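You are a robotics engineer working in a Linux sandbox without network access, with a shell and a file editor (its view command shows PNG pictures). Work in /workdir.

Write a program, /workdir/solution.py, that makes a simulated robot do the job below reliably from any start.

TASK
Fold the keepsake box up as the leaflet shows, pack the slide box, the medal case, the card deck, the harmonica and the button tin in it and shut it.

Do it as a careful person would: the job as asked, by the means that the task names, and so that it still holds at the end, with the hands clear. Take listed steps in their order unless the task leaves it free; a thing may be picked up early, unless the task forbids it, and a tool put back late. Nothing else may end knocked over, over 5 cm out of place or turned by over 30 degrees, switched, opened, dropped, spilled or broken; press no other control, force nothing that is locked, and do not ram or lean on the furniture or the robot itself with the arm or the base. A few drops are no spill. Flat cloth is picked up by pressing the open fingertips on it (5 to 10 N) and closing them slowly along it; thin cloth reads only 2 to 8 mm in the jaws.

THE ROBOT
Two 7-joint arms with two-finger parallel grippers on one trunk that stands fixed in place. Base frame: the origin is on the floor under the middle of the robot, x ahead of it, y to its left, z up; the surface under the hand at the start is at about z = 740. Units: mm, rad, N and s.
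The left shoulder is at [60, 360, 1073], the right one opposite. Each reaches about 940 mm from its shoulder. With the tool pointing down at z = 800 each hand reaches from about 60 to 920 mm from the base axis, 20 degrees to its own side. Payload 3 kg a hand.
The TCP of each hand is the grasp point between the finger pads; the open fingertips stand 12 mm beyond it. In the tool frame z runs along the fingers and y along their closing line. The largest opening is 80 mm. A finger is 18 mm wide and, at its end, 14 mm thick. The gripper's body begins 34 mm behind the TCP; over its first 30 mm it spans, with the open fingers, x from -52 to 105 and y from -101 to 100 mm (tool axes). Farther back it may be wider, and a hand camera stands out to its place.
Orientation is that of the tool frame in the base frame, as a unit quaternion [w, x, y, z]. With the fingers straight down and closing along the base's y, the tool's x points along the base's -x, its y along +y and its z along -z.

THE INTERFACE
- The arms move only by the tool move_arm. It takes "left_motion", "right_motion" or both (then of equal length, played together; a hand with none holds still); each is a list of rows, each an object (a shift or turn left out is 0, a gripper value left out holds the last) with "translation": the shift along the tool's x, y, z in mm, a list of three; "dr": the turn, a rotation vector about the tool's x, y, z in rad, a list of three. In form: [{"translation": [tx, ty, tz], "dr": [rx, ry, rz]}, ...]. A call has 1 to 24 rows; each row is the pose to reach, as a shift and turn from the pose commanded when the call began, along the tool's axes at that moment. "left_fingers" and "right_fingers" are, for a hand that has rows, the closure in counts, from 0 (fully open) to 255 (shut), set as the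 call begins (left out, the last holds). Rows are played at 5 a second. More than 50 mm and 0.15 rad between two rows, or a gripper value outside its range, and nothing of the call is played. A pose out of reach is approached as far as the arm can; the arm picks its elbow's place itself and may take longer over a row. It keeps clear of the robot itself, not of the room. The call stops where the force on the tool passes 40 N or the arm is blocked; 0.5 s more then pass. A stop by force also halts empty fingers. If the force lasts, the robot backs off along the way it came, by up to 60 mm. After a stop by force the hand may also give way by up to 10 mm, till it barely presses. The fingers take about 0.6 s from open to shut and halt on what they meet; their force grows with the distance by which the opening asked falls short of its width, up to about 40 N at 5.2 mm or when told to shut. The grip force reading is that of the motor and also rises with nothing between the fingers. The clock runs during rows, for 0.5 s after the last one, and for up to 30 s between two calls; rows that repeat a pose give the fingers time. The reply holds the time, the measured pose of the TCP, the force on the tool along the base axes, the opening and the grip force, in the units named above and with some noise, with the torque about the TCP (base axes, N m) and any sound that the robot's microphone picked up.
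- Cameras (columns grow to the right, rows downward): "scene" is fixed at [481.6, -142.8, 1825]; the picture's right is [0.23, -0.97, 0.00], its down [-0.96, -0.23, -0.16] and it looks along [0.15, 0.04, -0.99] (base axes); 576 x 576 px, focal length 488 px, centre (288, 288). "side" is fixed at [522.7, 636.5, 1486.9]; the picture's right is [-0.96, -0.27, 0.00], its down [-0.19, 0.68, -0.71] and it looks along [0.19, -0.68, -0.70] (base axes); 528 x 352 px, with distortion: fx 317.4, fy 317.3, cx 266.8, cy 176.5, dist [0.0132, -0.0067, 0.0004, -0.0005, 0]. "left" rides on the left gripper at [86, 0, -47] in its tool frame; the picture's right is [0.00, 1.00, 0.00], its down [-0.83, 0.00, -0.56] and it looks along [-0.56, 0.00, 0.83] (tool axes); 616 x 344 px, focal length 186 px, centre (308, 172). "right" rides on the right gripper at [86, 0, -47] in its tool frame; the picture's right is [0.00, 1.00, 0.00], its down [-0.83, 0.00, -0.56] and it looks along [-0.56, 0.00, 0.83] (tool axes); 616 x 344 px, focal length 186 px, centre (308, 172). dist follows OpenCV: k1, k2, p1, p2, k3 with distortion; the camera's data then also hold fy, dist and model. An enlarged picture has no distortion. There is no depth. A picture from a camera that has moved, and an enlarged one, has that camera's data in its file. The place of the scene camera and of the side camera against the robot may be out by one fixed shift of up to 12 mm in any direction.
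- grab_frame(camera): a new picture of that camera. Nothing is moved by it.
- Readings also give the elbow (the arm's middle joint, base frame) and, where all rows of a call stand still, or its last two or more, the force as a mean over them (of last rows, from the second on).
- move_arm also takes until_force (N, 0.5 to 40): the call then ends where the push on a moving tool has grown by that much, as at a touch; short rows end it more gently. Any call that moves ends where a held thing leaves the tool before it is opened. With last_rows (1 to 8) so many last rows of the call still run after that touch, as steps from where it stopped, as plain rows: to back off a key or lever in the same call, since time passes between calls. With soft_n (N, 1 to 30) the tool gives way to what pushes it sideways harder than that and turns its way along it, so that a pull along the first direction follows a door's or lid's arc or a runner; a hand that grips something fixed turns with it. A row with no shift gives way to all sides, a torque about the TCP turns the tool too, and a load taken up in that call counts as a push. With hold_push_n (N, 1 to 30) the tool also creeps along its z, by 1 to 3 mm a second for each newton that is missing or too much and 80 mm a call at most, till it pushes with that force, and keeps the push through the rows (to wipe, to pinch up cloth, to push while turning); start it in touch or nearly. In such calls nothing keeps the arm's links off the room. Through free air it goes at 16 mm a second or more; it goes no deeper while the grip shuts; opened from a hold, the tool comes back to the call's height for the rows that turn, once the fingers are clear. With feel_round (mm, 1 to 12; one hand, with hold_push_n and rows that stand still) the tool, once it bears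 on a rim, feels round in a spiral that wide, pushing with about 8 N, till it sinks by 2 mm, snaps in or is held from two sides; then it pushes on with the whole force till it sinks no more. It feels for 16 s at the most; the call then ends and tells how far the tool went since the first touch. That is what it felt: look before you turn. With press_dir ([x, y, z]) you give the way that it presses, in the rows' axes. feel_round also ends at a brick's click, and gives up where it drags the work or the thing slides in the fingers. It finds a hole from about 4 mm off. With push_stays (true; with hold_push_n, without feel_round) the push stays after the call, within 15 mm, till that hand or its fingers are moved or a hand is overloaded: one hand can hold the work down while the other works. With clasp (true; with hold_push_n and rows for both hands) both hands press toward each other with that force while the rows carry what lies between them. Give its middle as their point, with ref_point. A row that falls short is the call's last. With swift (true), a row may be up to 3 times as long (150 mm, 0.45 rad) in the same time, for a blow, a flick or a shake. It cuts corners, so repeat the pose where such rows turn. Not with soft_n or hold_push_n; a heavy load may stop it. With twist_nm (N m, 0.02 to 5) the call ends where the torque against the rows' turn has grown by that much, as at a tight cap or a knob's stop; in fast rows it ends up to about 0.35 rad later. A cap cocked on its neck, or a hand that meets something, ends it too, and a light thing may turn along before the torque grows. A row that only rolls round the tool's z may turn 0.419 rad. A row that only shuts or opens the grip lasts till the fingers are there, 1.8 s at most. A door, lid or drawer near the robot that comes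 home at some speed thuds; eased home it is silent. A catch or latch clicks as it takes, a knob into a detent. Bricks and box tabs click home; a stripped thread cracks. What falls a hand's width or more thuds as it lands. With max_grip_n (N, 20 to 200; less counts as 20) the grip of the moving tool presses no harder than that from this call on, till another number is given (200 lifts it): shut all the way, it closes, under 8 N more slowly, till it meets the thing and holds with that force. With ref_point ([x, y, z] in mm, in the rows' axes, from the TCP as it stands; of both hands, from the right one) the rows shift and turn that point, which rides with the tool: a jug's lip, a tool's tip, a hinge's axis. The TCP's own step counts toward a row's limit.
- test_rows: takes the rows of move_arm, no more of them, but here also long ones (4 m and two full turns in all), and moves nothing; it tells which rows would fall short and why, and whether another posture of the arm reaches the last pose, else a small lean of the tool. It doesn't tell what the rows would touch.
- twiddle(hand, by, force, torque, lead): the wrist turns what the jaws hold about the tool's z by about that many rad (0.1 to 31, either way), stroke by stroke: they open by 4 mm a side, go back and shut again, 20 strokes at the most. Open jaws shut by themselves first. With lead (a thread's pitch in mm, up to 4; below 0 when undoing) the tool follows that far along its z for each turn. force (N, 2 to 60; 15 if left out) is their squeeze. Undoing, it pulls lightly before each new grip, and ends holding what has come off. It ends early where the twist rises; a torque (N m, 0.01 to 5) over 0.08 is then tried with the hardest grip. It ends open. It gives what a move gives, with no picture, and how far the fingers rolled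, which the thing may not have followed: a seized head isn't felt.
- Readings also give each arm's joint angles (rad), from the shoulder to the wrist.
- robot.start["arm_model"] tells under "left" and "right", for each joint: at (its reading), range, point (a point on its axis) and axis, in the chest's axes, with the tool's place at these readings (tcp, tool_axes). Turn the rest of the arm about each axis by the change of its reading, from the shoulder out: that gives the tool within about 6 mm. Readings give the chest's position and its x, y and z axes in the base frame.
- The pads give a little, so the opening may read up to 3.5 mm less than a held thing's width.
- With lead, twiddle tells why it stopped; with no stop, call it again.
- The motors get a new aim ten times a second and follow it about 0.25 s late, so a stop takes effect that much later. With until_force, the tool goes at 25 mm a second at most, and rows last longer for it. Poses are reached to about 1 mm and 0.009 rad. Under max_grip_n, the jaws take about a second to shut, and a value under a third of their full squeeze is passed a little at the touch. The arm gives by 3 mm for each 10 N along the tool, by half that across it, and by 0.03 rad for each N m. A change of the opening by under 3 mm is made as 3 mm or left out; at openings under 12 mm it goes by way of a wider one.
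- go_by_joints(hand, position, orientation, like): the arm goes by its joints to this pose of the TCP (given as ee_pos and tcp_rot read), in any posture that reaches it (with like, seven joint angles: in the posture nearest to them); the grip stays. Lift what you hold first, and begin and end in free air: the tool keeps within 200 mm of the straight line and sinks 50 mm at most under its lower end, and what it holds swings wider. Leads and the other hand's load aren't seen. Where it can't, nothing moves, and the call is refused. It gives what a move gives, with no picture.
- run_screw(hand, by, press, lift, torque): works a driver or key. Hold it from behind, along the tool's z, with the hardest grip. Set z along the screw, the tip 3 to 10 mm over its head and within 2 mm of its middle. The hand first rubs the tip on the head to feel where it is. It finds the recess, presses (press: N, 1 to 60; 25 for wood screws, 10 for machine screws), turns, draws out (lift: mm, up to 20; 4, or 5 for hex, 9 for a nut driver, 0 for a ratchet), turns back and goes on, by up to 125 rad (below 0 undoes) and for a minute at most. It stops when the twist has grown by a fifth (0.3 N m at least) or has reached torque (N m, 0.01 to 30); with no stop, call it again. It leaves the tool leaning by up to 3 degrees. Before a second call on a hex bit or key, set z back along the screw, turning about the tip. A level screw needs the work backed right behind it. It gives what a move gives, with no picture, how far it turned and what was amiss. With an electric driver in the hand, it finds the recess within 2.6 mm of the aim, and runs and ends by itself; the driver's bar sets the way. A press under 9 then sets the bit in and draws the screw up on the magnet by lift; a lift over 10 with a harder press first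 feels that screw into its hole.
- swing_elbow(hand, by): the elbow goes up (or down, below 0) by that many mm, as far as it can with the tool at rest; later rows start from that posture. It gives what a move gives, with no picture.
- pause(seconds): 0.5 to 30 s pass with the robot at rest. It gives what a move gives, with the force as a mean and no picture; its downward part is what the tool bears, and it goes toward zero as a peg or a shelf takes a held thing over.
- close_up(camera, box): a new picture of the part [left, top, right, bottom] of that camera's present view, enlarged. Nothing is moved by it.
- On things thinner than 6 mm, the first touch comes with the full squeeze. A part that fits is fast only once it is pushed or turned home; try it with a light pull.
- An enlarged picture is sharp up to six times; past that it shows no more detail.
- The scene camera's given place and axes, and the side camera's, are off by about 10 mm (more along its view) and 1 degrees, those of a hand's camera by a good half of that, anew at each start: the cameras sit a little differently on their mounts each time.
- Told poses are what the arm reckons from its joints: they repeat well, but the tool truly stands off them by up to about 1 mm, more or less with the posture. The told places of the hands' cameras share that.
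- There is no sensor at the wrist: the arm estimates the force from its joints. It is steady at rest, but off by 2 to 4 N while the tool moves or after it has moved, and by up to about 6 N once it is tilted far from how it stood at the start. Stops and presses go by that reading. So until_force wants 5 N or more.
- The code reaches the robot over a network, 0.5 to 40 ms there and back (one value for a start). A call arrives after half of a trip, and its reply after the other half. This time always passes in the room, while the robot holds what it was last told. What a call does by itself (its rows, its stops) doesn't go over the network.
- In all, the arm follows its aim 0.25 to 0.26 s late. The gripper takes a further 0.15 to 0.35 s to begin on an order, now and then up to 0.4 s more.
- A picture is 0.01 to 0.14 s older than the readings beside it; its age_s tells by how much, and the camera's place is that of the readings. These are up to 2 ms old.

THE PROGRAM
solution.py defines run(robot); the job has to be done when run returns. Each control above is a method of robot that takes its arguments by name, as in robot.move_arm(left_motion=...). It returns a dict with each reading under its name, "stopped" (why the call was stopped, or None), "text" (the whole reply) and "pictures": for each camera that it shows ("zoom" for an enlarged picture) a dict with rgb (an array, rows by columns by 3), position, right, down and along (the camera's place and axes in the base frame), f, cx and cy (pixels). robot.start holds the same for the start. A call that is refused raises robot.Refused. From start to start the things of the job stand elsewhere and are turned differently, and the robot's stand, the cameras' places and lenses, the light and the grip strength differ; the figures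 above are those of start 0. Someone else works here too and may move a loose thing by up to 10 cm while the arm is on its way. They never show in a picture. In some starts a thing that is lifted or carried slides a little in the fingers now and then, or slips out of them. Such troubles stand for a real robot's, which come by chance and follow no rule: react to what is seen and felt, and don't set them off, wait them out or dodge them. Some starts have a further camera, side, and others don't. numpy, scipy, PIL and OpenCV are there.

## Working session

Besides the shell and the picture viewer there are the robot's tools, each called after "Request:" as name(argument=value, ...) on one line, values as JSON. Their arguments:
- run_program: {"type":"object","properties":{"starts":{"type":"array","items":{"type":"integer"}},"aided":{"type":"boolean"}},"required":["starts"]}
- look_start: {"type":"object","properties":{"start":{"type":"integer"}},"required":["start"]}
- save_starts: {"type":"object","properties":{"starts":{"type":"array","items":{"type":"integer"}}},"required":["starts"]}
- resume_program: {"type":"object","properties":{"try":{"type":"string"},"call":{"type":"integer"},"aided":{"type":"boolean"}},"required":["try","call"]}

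Start 0 reads:
time_s: 0.0
left_ee_pos: [518.7, 47.4, 993.6]
left_tcp_rot: [0.0, 0.0, 1.0, 0.0]
left_contact_force: [0.0, 0.0, 0.0]
left_wrist_torque: [0.0, 0.0, 0.0]
left_finger_gap: 80.0
left_finger_force: 0.0
left_joint angles: [0.463, 0.112, 0.138, 2.142, -0.019, 0.892, 0.613]
left_elbow: [158.9, 298.1, 1378.1]
right_ee_pos: [511.5, -408.9, 1075.4]
right_tcp_rot: [-0.001, 0.0, 1.0, -0.001]
right_contact_force: [0.0, 0.0, 0.0]
right_wrist_torque: [0.0, 0.0, 0.0]
right_finger_gap: 80.0
right_finger_force: 0.0
right_joint angles: [-0.12, -0.281, 0.012, 2.365, 0.002, 1.059, -0.108]
right_elbow: [52.0, -358.0, 1398.9]
chest position: [0.2, 0.0, 1073.1]
chest axes: [[1.0, 0.0, 0.0], [0.0, 1.0, 0.0], [0.0, 0.0, 1.0]]
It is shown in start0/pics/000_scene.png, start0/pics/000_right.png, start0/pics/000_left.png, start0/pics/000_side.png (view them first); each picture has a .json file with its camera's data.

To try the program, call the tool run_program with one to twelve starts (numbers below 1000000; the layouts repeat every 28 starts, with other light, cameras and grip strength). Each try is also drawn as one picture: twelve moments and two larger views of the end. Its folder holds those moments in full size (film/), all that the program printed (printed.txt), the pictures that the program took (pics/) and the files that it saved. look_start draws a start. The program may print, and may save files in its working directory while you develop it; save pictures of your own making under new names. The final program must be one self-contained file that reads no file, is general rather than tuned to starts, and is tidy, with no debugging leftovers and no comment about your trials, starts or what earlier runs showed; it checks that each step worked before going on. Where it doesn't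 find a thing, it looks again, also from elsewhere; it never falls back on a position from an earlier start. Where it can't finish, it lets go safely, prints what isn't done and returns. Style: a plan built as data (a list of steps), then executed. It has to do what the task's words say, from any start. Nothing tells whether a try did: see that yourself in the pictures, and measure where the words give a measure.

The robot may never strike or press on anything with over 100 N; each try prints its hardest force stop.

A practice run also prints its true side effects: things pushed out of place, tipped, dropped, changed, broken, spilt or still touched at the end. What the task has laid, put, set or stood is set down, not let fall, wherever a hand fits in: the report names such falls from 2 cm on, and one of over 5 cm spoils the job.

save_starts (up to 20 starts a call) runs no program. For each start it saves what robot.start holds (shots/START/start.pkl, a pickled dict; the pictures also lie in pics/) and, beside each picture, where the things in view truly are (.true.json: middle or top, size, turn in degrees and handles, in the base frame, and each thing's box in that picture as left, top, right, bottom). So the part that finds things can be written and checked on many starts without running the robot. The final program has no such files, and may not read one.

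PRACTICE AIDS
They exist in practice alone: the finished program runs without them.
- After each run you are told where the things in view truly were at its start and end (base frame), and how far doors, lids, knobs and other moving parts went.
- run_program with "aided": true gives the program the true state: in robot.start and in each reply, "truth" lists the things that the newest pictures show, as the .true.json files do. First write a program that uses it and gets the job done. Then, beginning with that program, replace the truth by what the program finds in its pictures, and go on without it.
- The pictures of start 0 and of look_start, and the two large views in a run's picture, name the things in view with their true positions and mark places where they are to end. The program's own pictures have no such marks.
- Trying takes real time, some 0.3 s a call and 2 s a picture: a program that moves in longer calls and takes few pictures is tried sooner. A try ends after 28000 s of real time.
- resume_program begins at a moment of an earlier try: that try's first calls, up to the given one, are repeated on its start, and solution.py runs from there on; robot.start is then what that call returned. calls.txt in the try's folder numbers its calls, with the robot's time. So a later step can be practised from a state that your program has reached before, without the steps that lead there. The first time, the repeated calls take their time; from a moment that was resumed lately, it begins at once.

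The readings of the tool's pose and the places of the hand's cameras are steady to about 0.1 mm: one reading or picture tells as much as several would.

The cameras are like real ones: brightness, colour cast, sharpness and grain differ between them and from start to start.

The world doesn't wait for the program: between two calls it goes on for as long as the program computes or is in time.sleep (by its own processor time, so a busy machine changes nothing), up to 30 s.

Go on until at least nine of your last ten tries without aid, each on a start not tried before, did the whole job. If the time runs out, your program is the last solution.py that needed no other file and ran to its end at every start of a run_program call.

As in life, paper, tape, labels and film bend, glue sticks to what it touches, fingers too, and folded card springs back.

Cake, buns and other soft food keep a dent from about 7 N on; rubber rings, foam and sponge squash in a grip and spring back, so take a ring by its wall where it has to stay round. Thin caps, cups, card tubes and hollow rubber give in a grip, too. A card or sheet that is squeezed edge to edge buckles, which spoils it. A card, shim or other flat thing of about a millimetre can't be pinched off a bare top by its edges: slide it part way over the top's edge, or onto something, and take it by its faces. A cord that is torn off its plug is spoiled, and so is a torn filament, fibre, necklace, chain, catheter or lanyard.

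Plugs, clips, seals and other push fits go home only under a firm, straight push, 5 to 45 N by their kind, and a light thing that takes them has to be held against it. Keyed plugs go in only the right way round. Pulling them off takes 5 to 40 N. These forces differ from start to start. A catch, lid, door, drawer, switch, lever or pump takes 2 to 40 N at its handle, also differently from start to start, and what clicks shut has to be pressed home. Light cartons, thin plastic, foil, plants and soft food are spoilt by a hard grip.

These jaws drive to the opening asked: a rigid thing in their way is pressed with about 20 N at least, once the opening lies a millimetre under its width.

```bash
cd /workdir; ls -laR . | head -50; cat start0/pics/*.json; nproc; free -g; python3 -c "import cv2,scipy,numpy;print(cv2.__version__,scipy.__version__,numpy.__version__)"; pip list 2>/dev/null
```

```text
.:
total 16
drwxr-xr-x  4 agent agent 4096 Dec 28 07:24 .
drwxr-xr-x 22 root  root  4096 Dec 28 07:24 ..
drwxr-xr-x  2 agent agent 4096 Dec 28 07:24 pics
drwxr-xr-x  3 agent agent 4096 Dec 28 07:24 start0

./pics:
total 8
drwxr-xr-x 2 agent agent 4096 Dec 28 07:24 .
drwxr-xr-x 4 agent agent 4096 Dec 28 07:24 ..

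./start0:
total 12
drwxr-xr-x 3 agent agent 4096 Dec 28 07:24 .
drwxr-xr-x 4 agent agent 4096 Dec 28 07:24 ..
drwxr-xr-x 2 agent agent 4096 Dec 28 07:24 pics

./start0/pics:
total 1448
drwxr-xr-x 2 agent agent   4096 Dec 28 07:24 .
drwxr-xr-x 3 agent agent   4096 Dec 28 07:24 ..
-rw-r--r-- 1 agent agent    194 Jan  1  1970 000_left.json
-rw-r--r-- 1 agent agent 305960 Jan  1  1970 000_left.png
-rw-r--r-- 1 agent agent    196 Jan  1  1970 000_right.json
-rw-r--r-- 1 agent agent 324265 Jan  1  1970 000_right.png
-rw-r--r-- 1 agent agent    197 Jan  1  1970 000_scene.json
-rw-r--r-- 1 agent agent 528797 Jan  1  1970 000_scene.png
-rw-r--r-- 1 agent agent    276 Jan  1  1970 000_side.json
-rw-r--r-- 1 agent agent 287172 Jan  1  1970 000_side.png
{"position": [433.5, 47.0, 1040.8], "right": [-0.0003, 1.0, -0.0009], "down": [0.8272, 0.0009, 0.5618], "along": [0.5618, -0.0005, -0.8272], "f": 186.4, "cx": 308.0, "cy": 172.0, "age_s": 0.043}{"position": [426.2, -409.3, 1122.4], "right": [-0.0007, 1.0, -0.0034], "down": [0.8284, 0.0026, 0.5602], "along": [0.5602, -0.0024, -0.8284], "f": 186.4, "cx": 308.0, "cy": 172.0, "age_s": 0.054}{"position": [481.6, -142.8, 1825.0], "right": [0.2338, -0.9723, 0.0], "down": [-0.9601, -0.2308, -0.1577], "along": [0.1534, 0.0369, -0.9875], "f": 487.6, "cx": 288.0, "cy": 288.0, "age_s": 0.043}{"position": [522.7, 636.5, 1486.9], "right": [-0.9627, -0.2706, 0.0], "down": [-0.1902, 0.6765, -0.7114], "along": [0.1925, -0.6849, -0.7028], "f": 317.4, "cx": 266.8, "cy": 176.5, "fy": 317.3, "dist": [0.0132, -0.0067, 0.0004, -0.0005, 0], "model": "radial", "age_s": 0.049}2
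               total        used        free      shared  buff/cache   available
Mem:               3           0           3           0           0           3
Swap:              0           0           0
4.12.0 1.16.1 2.3.5
```

View /workdir/start0/pics/000_scene.png

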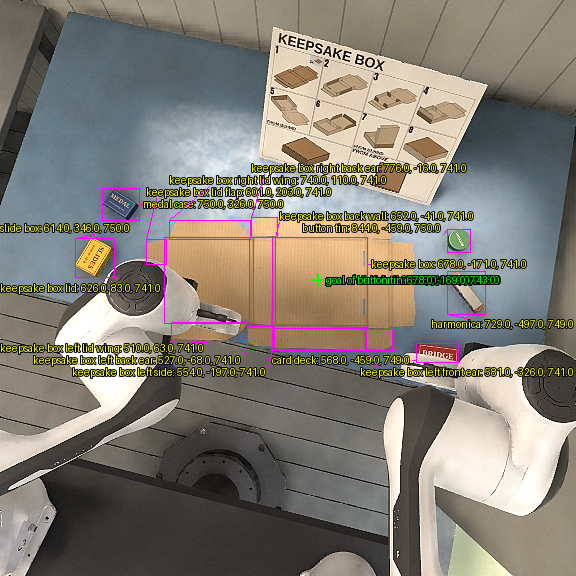

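View /workdir/start0/pics/000_right.png

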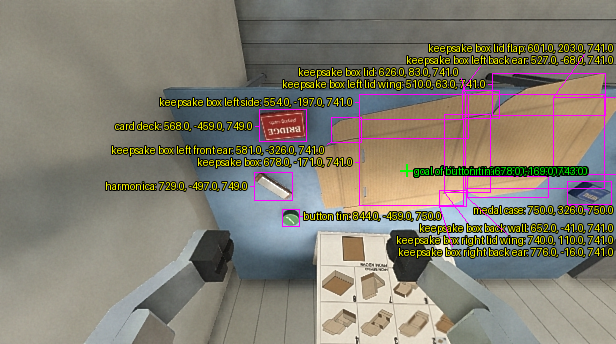

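View /workdir/start0/pics/000_left.png

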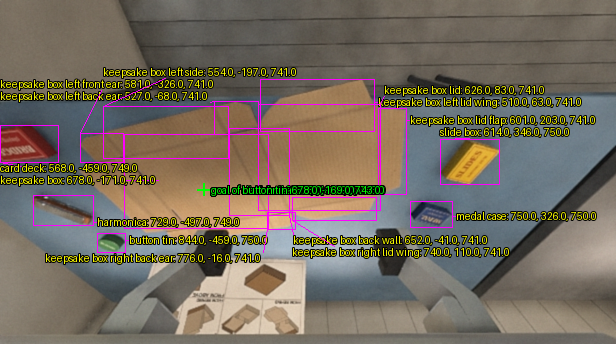

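View /workdir/start0/pics/000_side.png

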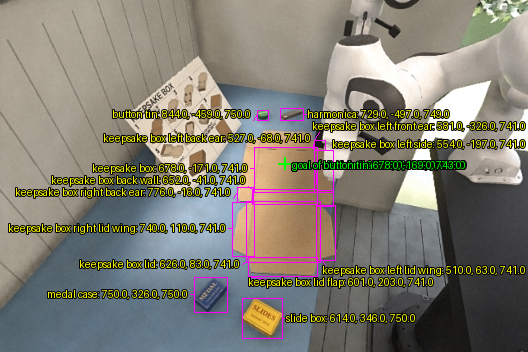

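Request:
save_starts(starts=[0,1,2,3,4,5,6,7,8,9,10,11,12,13])

```text
shots/0: start.pkl, pics/000_scene.true.json, pics/000_right.true.json, pics/000_left.true.json, pics/000_side.true.json
shots/1: start.pkl, pics/000_scene.true.json, pics/000_right.true.json, pics/000_left.true.json, pics/000_side.true.json
shots/2: start.pkl, pics/000_scene.true.json, pics/000_right.true.json, pics/000_left.true.json, pics/000_side.true.json
shots/3: start.pkl, pics/000_scene.true.json, pics/000_right.true.json, pics/000_left.true.json, pics/000_side.true.json
shots/4: start.pkl, pics/000_scene.true.json, pics/000_right.true.json, pics/000_left.true.json, pics/000_side.true.json
shots/5: start.pkl, pics/000_scene.true.json, pics/000_right.true.json, pics/000_left.true.json, pics/000_side.true.json
shots/6: start.pkl, pics/000_scene.true.json, pics/000_right.true.json, pics/000_left.true.json, pics/000_side.true.json
shots/7: start.pkl, pics/000_scene.true.json, pics/000_right.true.json, pics/000_left.true.json, pics/000_side.true.json
shots/8: start.pkl, pics/000_scene.true.json, pics/000_right.true.json, pics/000_left.true.json, pics/000_side.true.json
shots/9: start.pkl, pics/000_scene.true.json, pics/000_right.true.json, pics/000_left.true.json, pics/000_side.true.json
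shots/10: start.pkl, pics/000_scene.true.json, pics/000_right.true.json, pics/000_left.true.json, pics/000_side.true.json
shots/11: start.pkl, pics/000_scene.true.json, pics/000_right.true.json, pics/000_left.true.json, pics/000_side.true.json
shots/12: start.pkl, pics/000_scene.true.json, pics/000_right.true.json, pics/000_left.true.json, pics/000_side.true.json
shots/13: start.pkl, pics/000_scene.true.json, pics/000_right.true.json, pics/000_left.true.json, pics/000_side.true.json
```

```bash
cd /workdir; cat > solution.py <<'EOF'
import numpy as np
from PIL import Image
def run(robot):
    s=robot.start
    print({k:(v if k!='pictures' else list(v)) for k,v in s.items()})
    print([m for m in dir(robot)])
    for i,b in enumerate([[255,20,495,210],[265,40,375,130],[370,50,480,140],[260,85,370,175],[345,100,455,205],[140,200,420,360],[300,210,430,360],[140,210,280,360]]):
        r=robot.close_up(camera='scene',box=b)
        print(r['text'])
        p=r['pictures']['zoom']
        print({k:(v if k!='rgb' else v.shape) for k,v in p.items()})
EOF
```

```text
(no output)
```

Request:
run_program(starts=[0], aided=true)

```text
start 0: the program ran to its end; ended at 0 s after 8 calls; force stops 0; side effects: none; picture: runs/002_start0/film.png
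truly, at the start (base frame, mm): keepsake box middle [678.0, -171.0, 741.0], turned 12.0 degrees; slide box middle [614.0, 346.0, 750.0], turned 165.0 degrees; keepsake box inside top [678.0, -169.0, 743.0], turned 12.0 degrees; medal case middle [750.0, 326.0, 750.0], turned -110.0 degrees; card deck middle [568.0, -459.0, 749.0], turned -84.0 degrees; harmonica middle [729.0, -497.0, 749.0], turned 48.0 degrees; button tin middle [844.0, -459.0, 750.0], turned 35.0 degrees; keepsake box left lid wing middle [510.0, 63.0, 741.0], turned to 0.0 degrees (shut 90.0, open 0.0); keepsake box lid middle [626.0, 83.0, 741.0], turned to 0.0 degrees (shut 90.0, open 0.0); keepsake box left back ear middle [527.0, -68.0, 741.0], turned to 0.0 degrees (shut 90.0, open 0.0); keepsake box back wall middle [652.0, -41.0, 741.0], turned to -0.0 degrees (shut 90.0, open 0.0); keepsake box lid flap middle [601.0, 203.0, 741.0], turned to 0.0 degrees (shut 90.0, open 0.0); keepsake box right lid wing middle [740.0, 110.0, 741.0], turned to 0.0 degrees (shut 90.0, open 0.0); keepsake box left front ear middle [581.0, -326.0, 741.0], turned to -0.0 degrees (shut 90.0, open 0.0); keepsake box left side middle [554.0, -197.0, 741.0], turned to 0.0 degrees (shut 90.0, open 0.0); keepsake box right back ear middle [776.0, -16.0, 741.0], turned to 0.0 degrees (shut 90.0, open 0.0)
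truly, at the end (base frame, mm): keepsake box middle [678.0, -171.0, 741.0], turned 12.0 degrees; slide box middle [614.0, 346.0, 750.0], turned 165.0 degrees; keepsake box inside top [678.0, -169.0, 743.0], turned 12.0 degrees; medal case middle [750.0, 326.0, 750.0], turned -110.0 degrees; card deck middle [568.0, -459.0, 749.0], turned -84.0 degrees; harmonica middle [729.0, -497.0, 749.0], turned 48.0 degrees; button tin middle [844.0, -459.0, 750.0], turned 35.0 degrees; keepsake box left lid wing middle [510.0, 63.0, 741.0], turned to 0.0 degrees (shut 90.0, open 0.0); keepsake box lid middle [626.0, 83.0, 741.0], turned to 0.0 degrees (shut 90.0, open 0.0); keepsake box left back ear middle [527.0, -68.0, 741.0], turned to 0.0 degrees (shut 90.0, open 0.0); keepsake box back wall middle [652.0, -41.0, 741.0], turned to -0.0 degrees (shut 90.0, open 0.0); keepsake box lid flap middle [601.0, 203.0, 741.0], turned to 0.0 degrees (shut 90.0, open 0.0); keepsake box right lid wing middle [740.0, 110.0, 741.0], turned to 0.0 degrees (shut 90.0, open 0.0); keepsake box left front ear middle [581.0, -326.0, 741.0], turned to -0.0 degrees (shut 90.0, open 0.0); keepsake box left side middle [554.0, -197.0, 741.0], turned to 0.0 degrees (shut 90.0, open 0.0); keepsake box right back ear middle [776.0, -16.0, 741.0], turned to 0.0 degrees (shut 90.0, open 0.0)
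truly, parts that move: keepsake box left lid wing turns from 90 (shut) to 0 (open) degrees: 0 at the start, 0 to 0 on the way, 0 at the end; keepsake box lid turns from 90 (shut) to 0 (open) degrees: 0 at the start, 0 to 0 on the way, 0 at the end; keepsake box left back ear turns from 90 (shut) to 0 (open) degrees: 0 at the start, 0 to 0 on the way, 0 at the end; keepsake box back wall turns from 90 (shut) to 0 (open) degrees: -0 at the start, -0 to -0 on the way, -0 at the end; keepsake box lid flap turns from 90 (shut) to 0 (open) degrees: 0 at the start, 0 to 0 on the way, 0 at the end; keepsake box right lid wing turns from 90 (shut) to 0 (open) degrees: 0 at the start, 0 to 0 on the way, 0 at the end; keepsake box left front ear turns from 90 (shut) to 0 (open) degrees: -0 at the start, -0 to -0 on the way, -0 at the end; keepsake box left side turns from 90 (shut) to 0 (open) degrees: 0 at the start, 0 to 0 on the way, 0 at the end
 '__str__', '__subclasshook__', '__weakref__', '_answer', '_n', 'start']
2.40 times; it has an f, cx and cy of its own
{'position': array([ 481.6, -142.8, 1825. ]), 'right': array([ 0.2338, -0.9723,  0.    ]), 'down': array([-0.9601, -0.2308, -0.1577]), 'along': array([ 0.1534,  0.0369, -0.9875]), 'f': 1170.2, 'cx': 79.2, 'cy': 691.2, 'age_s': 0.037, 'rgb': (576, 576, 3)}
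5.24 times; it has an f, cx and cy of its own
{'position': array([ 481.6, -142.8, 1825. ]), 'right': array([ 0.2338, -0.9723,  0.    ]), 'down': array([-0.9601, -0.2308, -0.1577]), 'along': array([ 0.1534,  0.0369, -0.9875]), 'f': 2553.3, 'cx': 120.4, 'cy': 1351.0, 'age_s': 0.024, 'rgb': (576, 576, 3)}
5.24 times; it has an f, cx and cy of its own
{'position': array([ 481.6, -142.8, 1825. ]), 'right': array([ 0.2338, -0.9723,  0.    ]), 'down': array([-0.9601, -0.2308, -0.1577]), 'along': array([ 0.1534,  0.0369, -0.9875]), 'f': 2553.3, 'cx': -429.4, 'cy': 1298.6, 'age_s': 0.054, 'rgb': (576, 576, 3)}
5.24 times; it has an f, cx and cy of its own
{'position': array([ 481.6, -142.8, 1825. ]), 'right': array([ 0.2338, -0.9723,  0.    ]), 'down': array([-0.9601, -0.2308, -0.1577]), 'along': array([ 0.1534,  0.0369, -0.9875]), 'f': 2553.3, 'cx': 146.6, 'cy': 1115.3, 'age_s': 0.031, 'rgb': (576, 576, 3)}
5.24 times; it has an f, cx and cy of its own
{'position': array([ 481.6, -142.8, 1825. ]), 'right': array([ 0.2338, -0.9723,  0.    ]), 'down': array([-0.9601, -0.2308, -0.1577]), 'along': array([ 0.1534,  0.0369, -0.9875]), 'f': 2553.3, 'cx': -298.5, 'cy': 997.5, 'age_s': 0.051, 'rgb': (576, 576, 3)}
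2.06 times; it has an f, cx and cy of its own
{'position': array([ 481.6, -142.8, 1825. ]), 'right': array([ 0.2338, -0.9723,  0.    ]), 'down': array([-0.9601, -0.2308, -0.1577]), 'along': array([ 0.1534,  0.0369, -0.9875]), 'f': 1003.1, 'cx': 304.5, 'cy': 304.5, 'age_s': 0.037, 'rgb': (576, 576, 3)}
3.84 times; it has an f, cx and cy of its own
{'position': array([ 481.6, -142.8, 1825. ]), 'right': array([ 0.2338, -0.9723,  0.    ]), 'down': array([-0.9601, -0.2308, -0.1577]), 'along': array([ 0.1534,  0.0369, -0.9875]), 'f': 1872.4, 'cx': -7.7, 'cy': 299.5, 'age_s': 0.034, 'rgb': (576, 576, 3)}
3.84 times; it has an f, cx and cy of its own
{'position': array([ 481.6, -142.8, 1825. ]), 'right': array([ 0.2338, -0.9723,  0.    ]), 'down': array([-0.9601, -0.2308, -0.1577]), 'along': array([ 0.1534,  0.0369, -0.9875]), 'f': 1872.4, 'cx': 587.5, 'cy': 299.5, 'age_s': 0.054, 'rgb': (576, 576, 3)}
```

```bash
cd /workdir; ls -R runs/002_start0; cat runs/002_start0/printed.txt | head -c 9000; cat runs/002_start0/calls.txt; ls -R shots/0; cat shots/0/pics/000_scene.true.json
```

```text
runs/002_start0:
calls.txt
film
film.png
pics
printed.txt
solution.py

runs/002_start0/film:
00_0s.png
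01_0s.png
02_0s.png
03_0s.png
04_0s.png
05_0s.png
06_0s.png
07_0s.png
08_0s.png
09_0s.png
10_0s.png
11_0s.png

runs/002_start0/pics:
000_left.json
000_left.png
000_right.json
000_right.png
000_scene.json
000_scene.png
000_side.json
000_side.png
001_zoom.json
001_zoom.png
002_zoom.json
002_zoom.png
003_zoom.json
003_zoom.png
004_zoom.json
004_zoom.png
005_zoom.json
005_zoom.png
006_zoom.json
006_zoom.png
007_zoom.json
007_zoom.png
008_zoom.json
008_zoom.png
{'stopped': None, 'text': 'time_s: 0.0\nleft_ee_pos: [518.7, 47.4, 993.6]\nleft_tcp_rot: [0.0, 0.0, 1.0, 0.0]\nleft_contact_force: [0.0, 0.0, 0.0]\nleft_wrist_torque: [0.0, 0.0, 0.0]\nleft_finger_gap: 80.0\nleft_finger_force: 0.0\nleft_joint angles: [0.463, 0.112, 0.138, 2.142, -0.019, 0.892, 0.613]\nleft_elbow: [158.9, 298.1, 1378.1]\nright_ee_pos: [511.5, -408.9, 1075.4]\nright_tcp_rot: [-0.001, 0.0, 1.0, -0.001]\nright_contact_force: [0.0, 0.0, 0.0]\nright_wrist_torque: [0.0, 0.0, 0.0]\nright_finger_gap: 80.0\nright_finger_force: 0.0\nright_joint angles: [-0.12, -0.281, 0.012, 2.365, 0.002, 1.059, -0.108]\nright_elbow: [52.0, -358.0, 1398.9]\nchest position: [0.2, 0.0, 1073.1]\nchest axes: [[1.0, 0.0, 0.0], [0.0, 1.0, 0.0], [0.0, 0.0, 1.0]]', 'time_s': 0.0, 'left_ee_pos': [518.7, 47.4, 993.6], 'left_tcp_rot': [0.0, 0.0, 1.0, 0.0], 'left_contact_force': [0.0, 0.0, 0.0], 'left_wrist_torque': [0.0, 0.0, 0.0], 'left_finger_gap': 80.0, 'left_finger_force': 0.0, 'left_joint angles': [0.463, 0.112, 0.138, 2.142, -0.019, 0.892, 0.613], 'left_elbow': [158.9, 298.1, 1378.1], 'right_ee_pos': [511.5, -408.9, 1075.4], 'right_tcp_rot': [-0.001, 0.0, 1.0, -0.001], 'right_contact_force': [0.0, 0.0, 0.0], 'right_wrist_torque': [0.0, 0.0, 0.0], 'right_finger_gap': 80.0, 'right_finger_force': 0.0, 'right_joint angles': [-0.12, -0.281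, 0.012, 2.365, 0.002, 1.059, -0.108], 'right_elbow': [52.0, -358.0, 1398.9], 'chest position': [0.2, 0.0, 1073.1], 'chest axes': [[1.0, 0.0, 0.0], [0.0, 1.0, 0.0], [0.0, 0.0, 1.0]], 'truth': [{'name': 'keepsake box', 'centre': [678.0, -171.0, 741.0], 'size': [203.0, 213.0, 3.0], 'yaw': 12.0, 'tilt': 0, 'foot_top_z': [740.0, 743.0]}, {'name': 'slide box', 'centre': [614.0, 346.0, 750.0], 'size': [75.0, 54.0, 21.0], 'yaw': 165.0, 'tilt': 0, 'foot_top_z': [740.0, 761.0]}, {'name': 'keepsake box inside', 'top': [678.0, -169.0, 743.0], 'size': [176.0, 176.0], 'yaw': 12.0}, {'name': 'medal case', 'centre': [750.0, 326.0, 750.0], 'size': [70.0, 44.0, 20.0], 'yaw': -110.0, 'tilt': 0, 'foot_top_z': [740.0, 760.0]}, {'name': 'card deck', 'centre': [568.0, -459.0, 749.0], 'size': [88.0, 56.0, 18.0], 'yaw': -84.0, 'tilt': 0, 'foot_top_z': [740.0, 758.0]}, {'name': 'harmonica', 'centre': [729.0, -497.0, 749.0], 'size': [100.0, 27.0, 19.0], 'yaw': 48.0, 'tilt': 0, 'foot_top_z': [740.0, 759.0]}, {'name': 'button tin', 'centre': [844.0, -459.0, 750.0], 'size': [50.0, 50.0, 20.0], 'yaw': 35.0, 'tilt': 0, 'foot_top_z': [740.0, 760.0]}, {'name': 'keepsake box left lid wing', 'centre': [510.0, 63.0, 741.0], 'handles': [[493.0, 71.0, 741.0]], 'moves': 'turns', 'axis': [-0.2, 0.98, 0.0], 'pivot': [531.0, 63.0, 741.0], 'now': 0.0, 'shut_open': [90.0, 0.0]}, {'name': 'keepsake box lid', 'centre': [626.0, 83.0, 741.0], 'moves': 'turns', 'axis': [0.98, 0.2, 0.0], 'pivot': [646.0, -17.0, 741.0], 'now': 0.0, 'shut_open': [90.0, 0.0]}, {'name': 'keepsake box left back ear', 'centre': [527.0, -68.0, 741.0], 'handles': [[533.0, -44.0, 741.0]], 'moves': 'turns', 'axis': [0.98, 0.2, 0.0], 'pivot': [532.0, -96.0, 741.0], 'now': 0.0, 'shut_open': [90.0, 0.0]}, {'name': 'keepsake box back wall', 'centre':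 [652.0, -41.0, 741.0], 'moves': 'turns', 'axis': [0.98, 0.2, 0.0], 'pivot': [657.0, -67.0, 741.0], 'now': -0.0, 'shut_open': [90.0, 0.0]}, {'name': 'keepsake box lid flap', 'centre': [601.0, 203.0, 741.0], 'handles': [[598.0, 216.0, 741.0]], 'moves': 'turns', 'axis': [0.98, 0.2, 0.0], 'pivot': [605.0, 182.0, 741.0], 'now': 0.0, 'shut_open': [90.0, 0.0]}, {'name': 'keepsake box right lid wing', 'centre': [740.0, 110.0, 741.0], 'handles': [[752.0, 125.0, 741.0]], 'moves': 'turns', 'axis': [0.2, -0.98, 0.0], 'pivot': [721.0, 103.0, 741.0], 'now': 0.0, 'shut_open': [90.0, 0.0]}, {'name': 'keepsake box left front ear', 'centre': [581.0, -326.0, 741.0], 'handles': [[596.0, -347.0, 741.0]], 'moves': 'turns', 'axis': [-0.98, -0.2, 0.0], 'pivot': [574.0, -298.0, 741.0], 'now': -0.0, 'shut_open': [90.0, 0.0]}, {'name': 'keepsake box left side', 'centre': [554.0, -197.0, 741.0], 'moves': 'turns', 'axis': [-0.2, 0.98, 0.0], 'pivot': [579.0, -192.0, 741.0], 'now': 0.0, 'shut_open': [90.0, 0.0]}, {'name': 'keepsake box right back ear', 'centre': [776.0, -16.0, 741.0], 'handles': [[767.0, 5.0, 741.0]], 'moves': 'turns', 'axis': [0.98, 0.2, 0.0], 'pivot': [782.0, -44.0, 741.0], 'now': 0.0, 'shut_open': [90.0, 0.0]}], 'pictures': ['scene', 'right', 'left', 'side'], 'arm_model': {'left': {'at': [0.46216, 0.11135, 0.13858, 2.14065, -0.01972, 0.89117, 0.61209], 'range': [[-2.86234, 2.86234], [-1.72788, 1.72788], [-2.86234, 2.86234], [0.10472, 3.03687], [-2.86234, 2.86234], [-0.57596, 3.12414], [-3.64774, 2.07694]], 'point': [[60.0, 360.0, 0.0], [60.0, 360.0, 0.0], [91.4, 344.4, 314.0], [159.0, 297.9, 305.0], [446.7, 97.9, 127.6], [446.7, 97.9, 127.6], [518.7, 47.3, 20.6]], 'axis': [[0.0, 0.0, -1.0], [0.4459, 0.8951, 0.0], [-0.0994, 0.0495, -0.9938], [0.5645, 0.8253, -0.0153], [-0.6363, 0.4469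, 0.6288], [0.5748, 0.8183, 0.0], [0.0003, -0.0002, 1.0]], 'slides': [False, False, False, False, False, False, False], 'tcp': [518.7, 47.3, -79.4], 'tool_axes': [[-1.0, 0.0002, 0.0003], [0.0002, 1.0, 0.0002], [-0.0003, 0.0002, -1.0]]}, 'right': {'at': [-0.1199, -0.28082, 0.01239, 2.36562, 0.00105, 1.05907, -0.10873], 'range': [[-2.86234, 2.86234], [-1.72788, 1.72788], [-2.86234, 2.86234], [0.10472, 3.03687], [-2.86234, 2.86234], [-0.57596, 3.12414], [-3.64774, 2.07694]], 'point': [[60.0, -360.0, 0.0], [60.0, -360.0, 0.0], [-27.0, -349.5, 303.6], [51.8, -358.0, 326.5], [424.6, -398.8, 209.5], [424.6, -398.8, 209.5], [511.8, -408.6, 102.4]], 'axis': [[0.0, 0.0, 1.0], [0.1196, 0.9928, 0.0], [-0.2752, 0.0332, 0.9608], [0.1078, 0.9942, -0.0034], [0.8656, -0.0955, -0.4916], [0.1083, 0.9941, -0.0026], [-0.0024, -0.0023, -1.0]], 'slides': [False, False, False, False, False, False, False], 'tcp': [511.6, -408.8, 2.4], 'tool_axes': [[-1.0, -0.0002, 0.0024], [-0.0002, 1.0, -0.0023], [-0.0024, -0.0023, -1.0]]}}}
['Refused', '__class__', '__delattr__', '__dict__', '__dir__', '__doc__', '__eq__', '__firstlineno__', '__format__', '__ge__', '__getattr__', '__getattribute__', '__getstate__', '__gt__', '__hash__', '__init__', '__init_subclass__', '__le__', '__lt__', '__module__', '__ne__', '__new__', '__reduce__', '__reduce_ex__', '__repr__', '__setattr__', '__sizeof__', '__static_attributes__', '__str__', '__subclasshook__', '__weakref__', '_answer', '_n', 'start']
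2.40 times; it has an f, cx and cy of its own
{'position': array([ 481.6, -142.8, 1825. ]), 'right': array([ 0.2338, -0.9723,  0.    ]), 'down': array([-0.9601, -0.2308, -0.1577]), 'along': array([ 0.1534,  0.0369, -0.9875]), 'f': 1170.2, 'cx': 79.2, 'cy': 691.2, 'age_s': 0.037, 'rgb': (576, 576, 3)}
5.24 times; it has an f, cx and cy of its own
{'position': array([ 481.6, -142.8, 1825. ]), 'right': array([ 0.2338, -0.9723,  0.    ]), 'down': array([-0.9601, -0.2308, -0.1577]), 'along': array([ 0.1534,  0.0369, -0.9875]), 'f': 2553.3, 'cx': 120.4, 'cy': 1351.0, 'age_s': 0.024, 'rgb': (576, 576, 3)}
5.24 times; it has an f, cx and cy of its own
{'position': array([ 481.6, -142.8, 1825. ]), 'right': array([ 0.2338, -0.9723,  0.    ]), 'down': array([-0.9601, -0.2308, -0.1577]), 'along': array([ 0.1534,  0.0369, -0.9875]), 'f': 2553.3, 'cx': -429.4, 'cy': 1298.6, 'age_s': 0.054, 'rgb': (576, 576, 3)}
5.24 times; it has an f, cx and cy of its own
{'position': array([ 481.6, -142.8, 1825. ]), 'right': array([ 0.2338, -0.9723,  0.    ]), 'down': array([-0.9601, -0.2308, -0.1577]), 'along': array([ 0.1534,  0.0369, -0.9875]), 'f': 2553.3, 'cx': 146.6, 'cy': 1115.3, 'age_s': 0.031, 'rgb': (576, 576, 3)}
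5.24 times; it has an f, cx and cy of its own
{'position': array([ 481.6, -142.8, 1825. ]), 'right': array([ 0.2338, -0.9723,  0.    ]), 'down': array([-0.9601, -0.2308, -0.1577]), 'along': array([ 0.1534,  0.0369, -0.9875]), 'f': 2553.3, 'cx': -298.5, 'cy': 997.5, 'age_s': 0.051, 'rgb': (576, 576, 3)}
2.06 times; it has an f, cx and cy of its own
{'position': array([ 481.6, -142.8, 1825. ]), 'right': array([ 0.2338, -0.9723,  0.    ]), 'down': array([-0.9601, -0.2308, -0.1577]), 'along': array([ 0.1534,  0.0369, -0.9875]), 'f': 1003.1, 'cx': 304.5, 'cy': 304.5, 'age_s': 0.037, 'rgb': (576, 576, 3)}
3.84 times; it has an f, cx and cy of its own
{'position': array([ 481.6, -142.8, 1825. ]), 'right': array([ 0.2338, -0.9723,  0.    ]), 'down': array([-0.9601, -0.2308, -0.1577]), 'along': array([ 0.1534,  0.0369, -0.9875]), 'f': 1872.4, 'cx': -7.7, 'cy': 299.5, 'age_s': 0.034, 'rgb': (576, 576, 3)}
3.84 times; it has an f, cx and cy of its own
{'position': array([ 481.6, -142.8, 1825. ]), 'right': array([ 0.2338, -0.9723,  0.    ]), 'down': array([-0.9601, -0.2308, -0.1577]), 'along': array([ 0.1534,  0.0369, -0.9875]), 'f': 1872.4, 'cx': 587.5, 'cy': 299.5, 'age_s': 0.054, 'rgb': (576, 576, 3)}
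1 0.1 s close_up
2 0.1 s close_up
3 0.1 s close_up
4 0.1 s close_up
5 0.1 s close_up
6 0.2 s close_up
7 0.2 s close_up
8 0.2 s close_up
shots/0:
pics
start.pkl

shots/0/pics:
000_left.json
000_left.png
000_left.true.json
000_right.json
000_right.png
000_right.true.json
000_scene.json
000_scene.png
000_scene.true.json
000_side.json
000_side.png
000_side.true.json
{"time_s": 0.0, "things": [{"name": "keepsake box", "centre": [678.0, -171.0, 741.0], "size": [203.0, 213.0, 3.0], "yaw": 12.0, "tilt": 0, "foot_top_z": [740.0, 743.0], "box": [272, 237, 367, 328]}, {"name": "slide box", "centre": [614.0, 346.0, 750.0], "size": [75.0, 54.0, 21.0], "yaw": 165.0, "tilt": 0, "foot_top_z": [740.0, 761.0], "box": [75, 238, 114, 277]}, {"name": "keepsake box inside", "top": [678.0, -169.0, 743.0], "size": [176.0, 176.0], "yaw": 12.0}, {"name": "medal case", "centre": [750.0, 326.0, 750.0], "size": [70.0, 44.0, 20.0], "yaw": -110.0, "tilt": 0, "foot_top_z": [740.0, 760.0], "box": [102, 188, 139, 220]}, {"name": "card deck", "centre": [568.0, -459.0, 749.0], "size": [88.0, 56.0, 18.0], "yaw": -84.0, "tilt": 0, "foot_top_z": [740.0, 758.0], "box": [416, 343, 458, 362]}, {"name": "harmonica", "centre": [729.0, -497.0, 749.0], "size": [100.0, 27.0, 19.0], "yaw": 48.0, "tilt": 0, "foot_top_z": [740.0, 759.0], "box": [447, 271, 485, 314]}, {"name": "button tin", "centre": [844.0, -459.0, 750.0], "size": [50.0, 50.0, 20.0], "yaw": 35.0, "tilt": 0, "foot_top_z": [740.0, 760.0], "box": [447, 229, 470, 252]}, {"name": "keepsake box left lid wing", "centre": [510.0, 63.0, 741.0], "handles": [[493.0, 71.0, 741.0]], "moves": "turns", "axis": [-0.2, 0.98, 0.0], "pivot": [531.0, 63.0, 741.0], "now": 0.0, "shut_open": [90.0, 0.0], "box": [171, 322, 247, 341]}, {"name": "keepsake box lid", "centre": [626.0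, 83.0, 741.0], "moves": "turns", "axis": [0.98, 0.2, 0.0], "pivot": [646.0, -17.0, 741.0], "now": 0.0, "shut_open": [90.0, 0.0], "box": [164, 237, 253, 323]}, {"name": "keepsake box left back ear", "centre": [527.0, -68.0, 741.0], "handles": [[533.0, -44.0, 741.0]], "moves": "turns", "axis": [0.98, 0.2, 0.0], "pivot": [532.0, -96.0, 741.0], "now": 0.0, "shut_open": [90.0, 0.0], "box": [247, 326, 274, 347]}, {"name": "keepsake box back wall", "centre": [652.0, -41.0, 741.0], "moves": "turns", "axis": [0.98, 0.2, 0.0], "pivot": [657.0, -67.0, 741.0], "now": -0.0, "shut_open": [90.0, 0.0], "box": [249, 237, 275, 325]}, {"name": "keepsake box lid flap", "centre": [601.0, 203.0, 741.0], "handles": [[598.0, 216.0, 741.0]], "moves": "turns", "axis": [0.98, 0.2, 0.0], "pivot": [605.0, 182.0, 741.0], "now": 0.0, "shut_open": [90.0, 0.0], "box": [146, 239, 166, 264]}, {"name": "keepsake box right lid wing", "centre": [740.0, 110.0, 741.0], "handles": [[752.0, 125.0, 741.0]], "moves": "turns", "axis": [0.2, -0.98, 0.0], "pivot": [721.0, 103.0, 741.0], "now": 0.0, "shut_open": [90.0, 0.0], "box": [169, 220, 250, 239]}, {"name": "keepsake box left front ear", "centre": [581.0, -326.0, 741.0], "handles": [[596.0, -347.0, 741.0]], "moves": "turns", "axis": [-0.98, -0.2, 0.0], "pivot": [574.0, -298.0, 741.0], "now": -0.0, "shut_open": [90.0, 0.0], "box": [365, 329, 392, 350]}, {"name": "keepsake box left side", "centre": [554.0, -197.0, 741.0], "moves": "turns", "axis": [-0.2, 0.98, 0.0], "pivot": [579.0, -192.0, 741.0], "now": 0.0, "shut_open": [90.0, 0.0], "box": [272, 325, 366, 350]}, {"name": "keepsake box right back ear", "centre": [776.0, -16.0, 741.0], "handles": [[767.0, 5.0, 741.0]], "moves": "turns", "axis": [0.98, 0.2, 0.0], "pivot": [782.0, -44.0, 741.0], "now": 0.0, "shut_open":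 [90.0, 0.0], "box": [251, 217, 277, 237]}]}
```

View /workdir/runs/002_start0/pics/001_zoom.png

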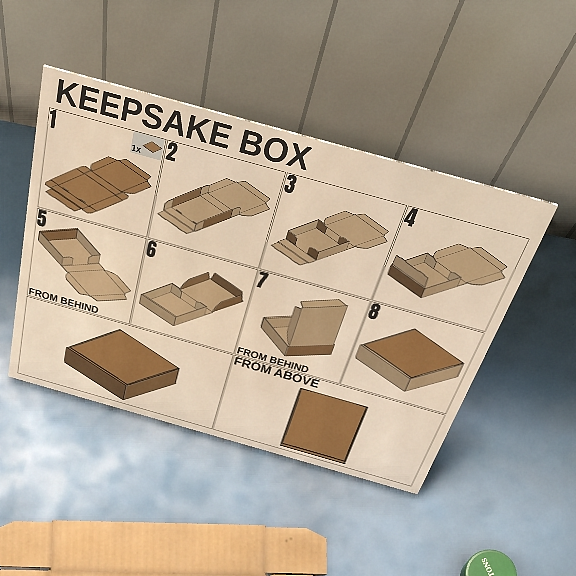

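View /workdir/runs/002_start0/pics/002_zoom.png

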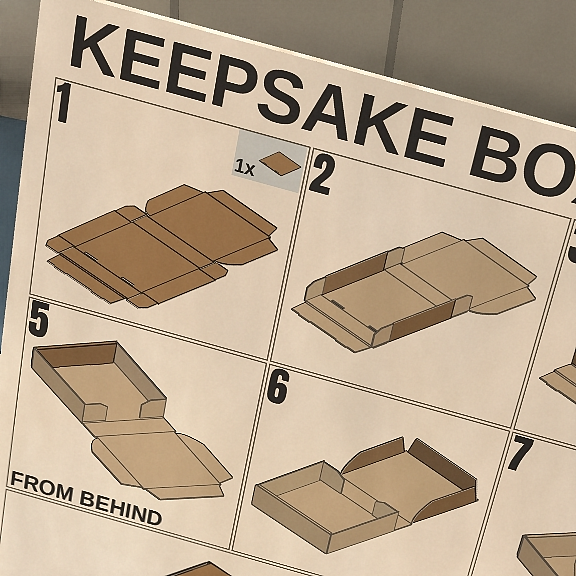

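View /workdir/runs/002_start0/pics/003_zoom.png

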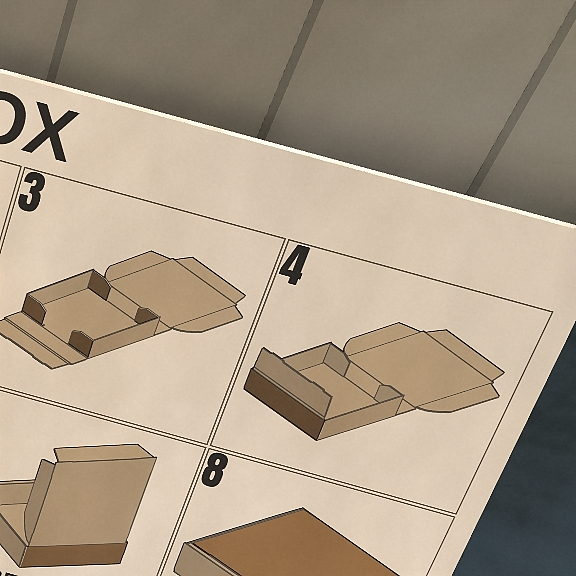

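View /workdir/runs/002_start0/pics/004_zoom.png

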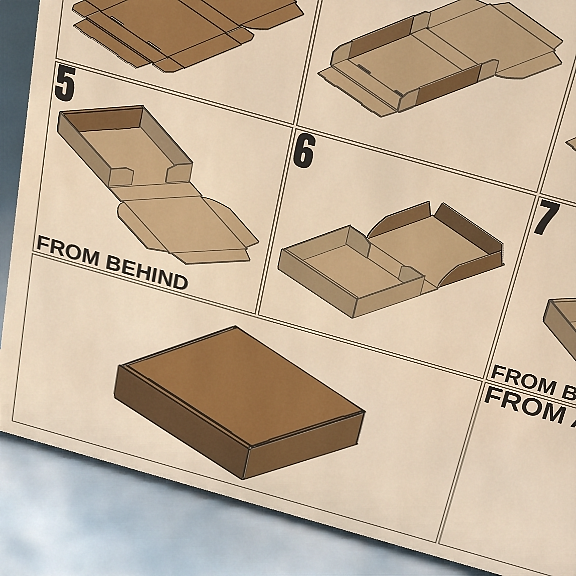

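View /workdir/runs/002_start0/pics/005_zoom.png

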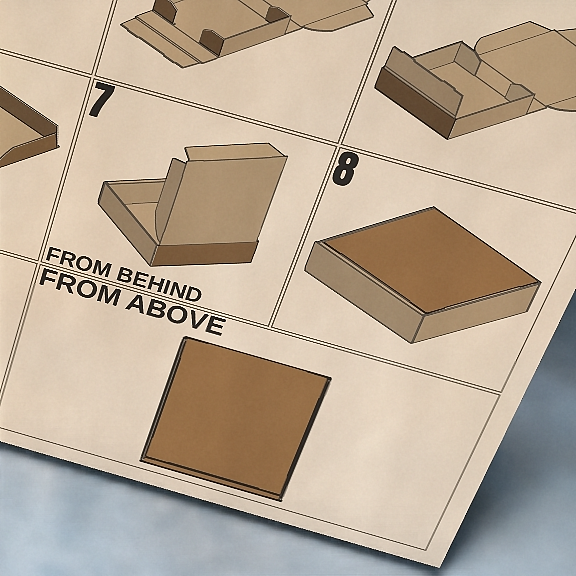

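View /workdir/runs/002_start0/pics/006_zoom.png

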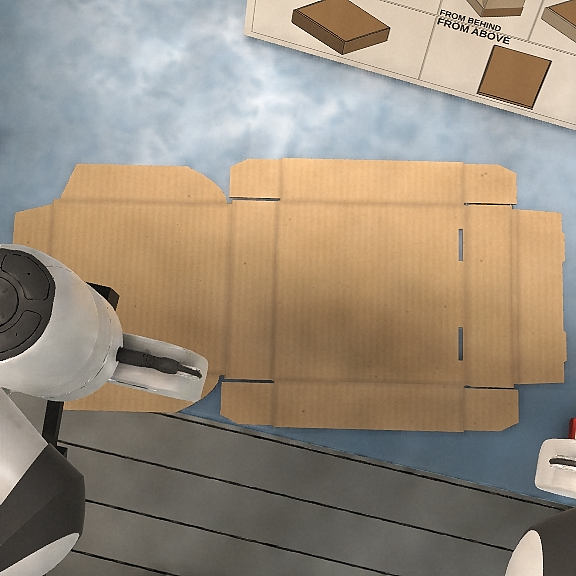

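View /workdir/runs/002_start0/pics/007_zoom.png

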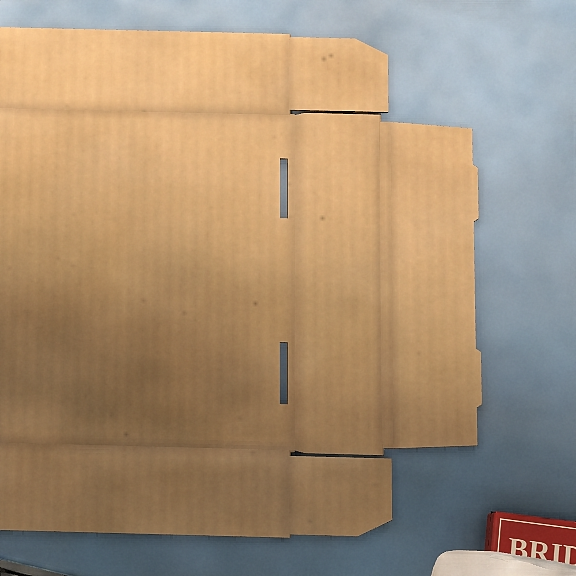

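View /workdir/runs/002_start0/film.png

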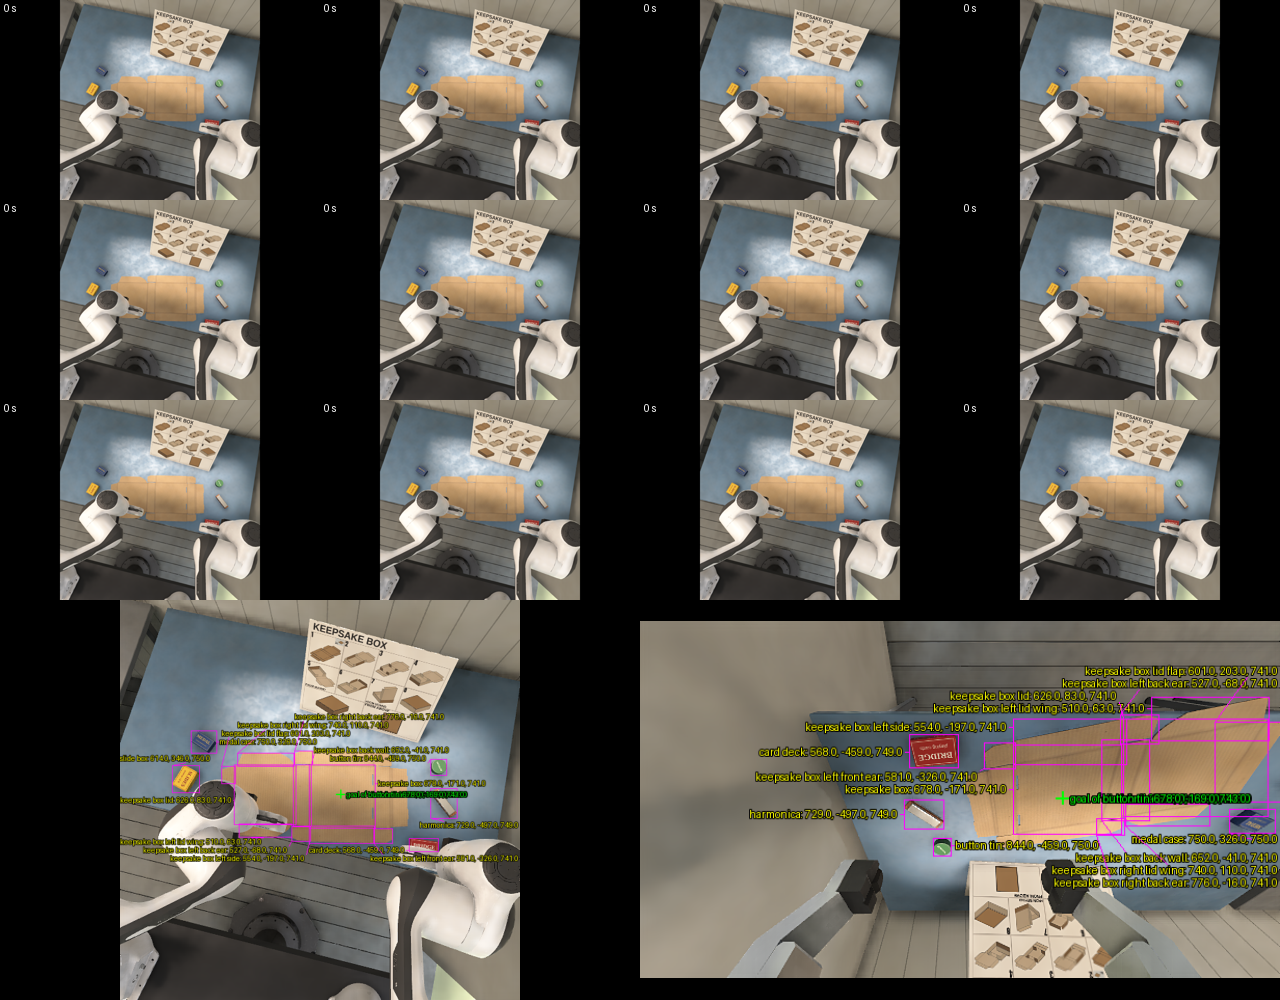

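Request:
save_starts(starts=[28,29,30,31,32,33,34,35,36,37,38,39,40,41])

```text
shots/28: start.pkl, pics/000_scene.true.json, pics/000_right.true.json, pics/000_left.true.json, pics/000_side.true.json
shots/29: start.pkl, pics/000_scene.true.json, pics/000_right.true.json, pics/000_left.true.json, pics/000_side.true.json
shots/30: start.pkl, pics/000_scene.true.json, pics/000_right.true.json, pics/000_left.true.json, pics/000_side.true.json
shots/31: start.pkl, pics/000_scene.true.json, pics/000_right.true.json, pics/000_left.true.json, pics/000_side.true.json
shots/32: start.pkl, pics/000_scene.true.json, pics/000_right.true.json, pics/000_left.true.json, pics/000_side.true.json
shots/33: start.pkl, pics/000_scene.true.json, pics/000_right.true.json, pics/000_left.true.json, pics/000_side.true.json
shots/34: start.pkl, pics/000_scene.true.json, pics/000_right.true.json, pics/000_left.true.json, pics/000_side.true.json
shots/35: start.pkl, pics/000_scene.true.json, pics/000_right.true.json, pics/000_left.true.json, pics/000_side.true.json
shots/36: start.pkl, pics/000_scene.true.json, pics/000_right.true.json, pics/000_left.true.json, pics/000_side.true.json
shots/37: start.pkl, pics/000_scene.true.json, pics/000_right.true.json, pics/000_left.true.json, pics/000_side.true.json
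shots/38: start.pkl, pics/000_scene.true.json, pics/000_right.true.json, pics/000_left.true.json, pics/000_side.true.json
shots/39: start.pkl, pics/000_scene.true.json, pics/000_right.true.json, pics/000_left.true.json, pics/000_side.true.json
shots/40: start.pkl, pics/000_scene.true.json, pics/000_right.true.json, pics/000_left.true.json, pics/000_side.true.json
shots/41: start.pkl, pics/000_scene.true.json, pics/000_right.true.json, pics/000_left.true.json, pics/000_side.true.json
```

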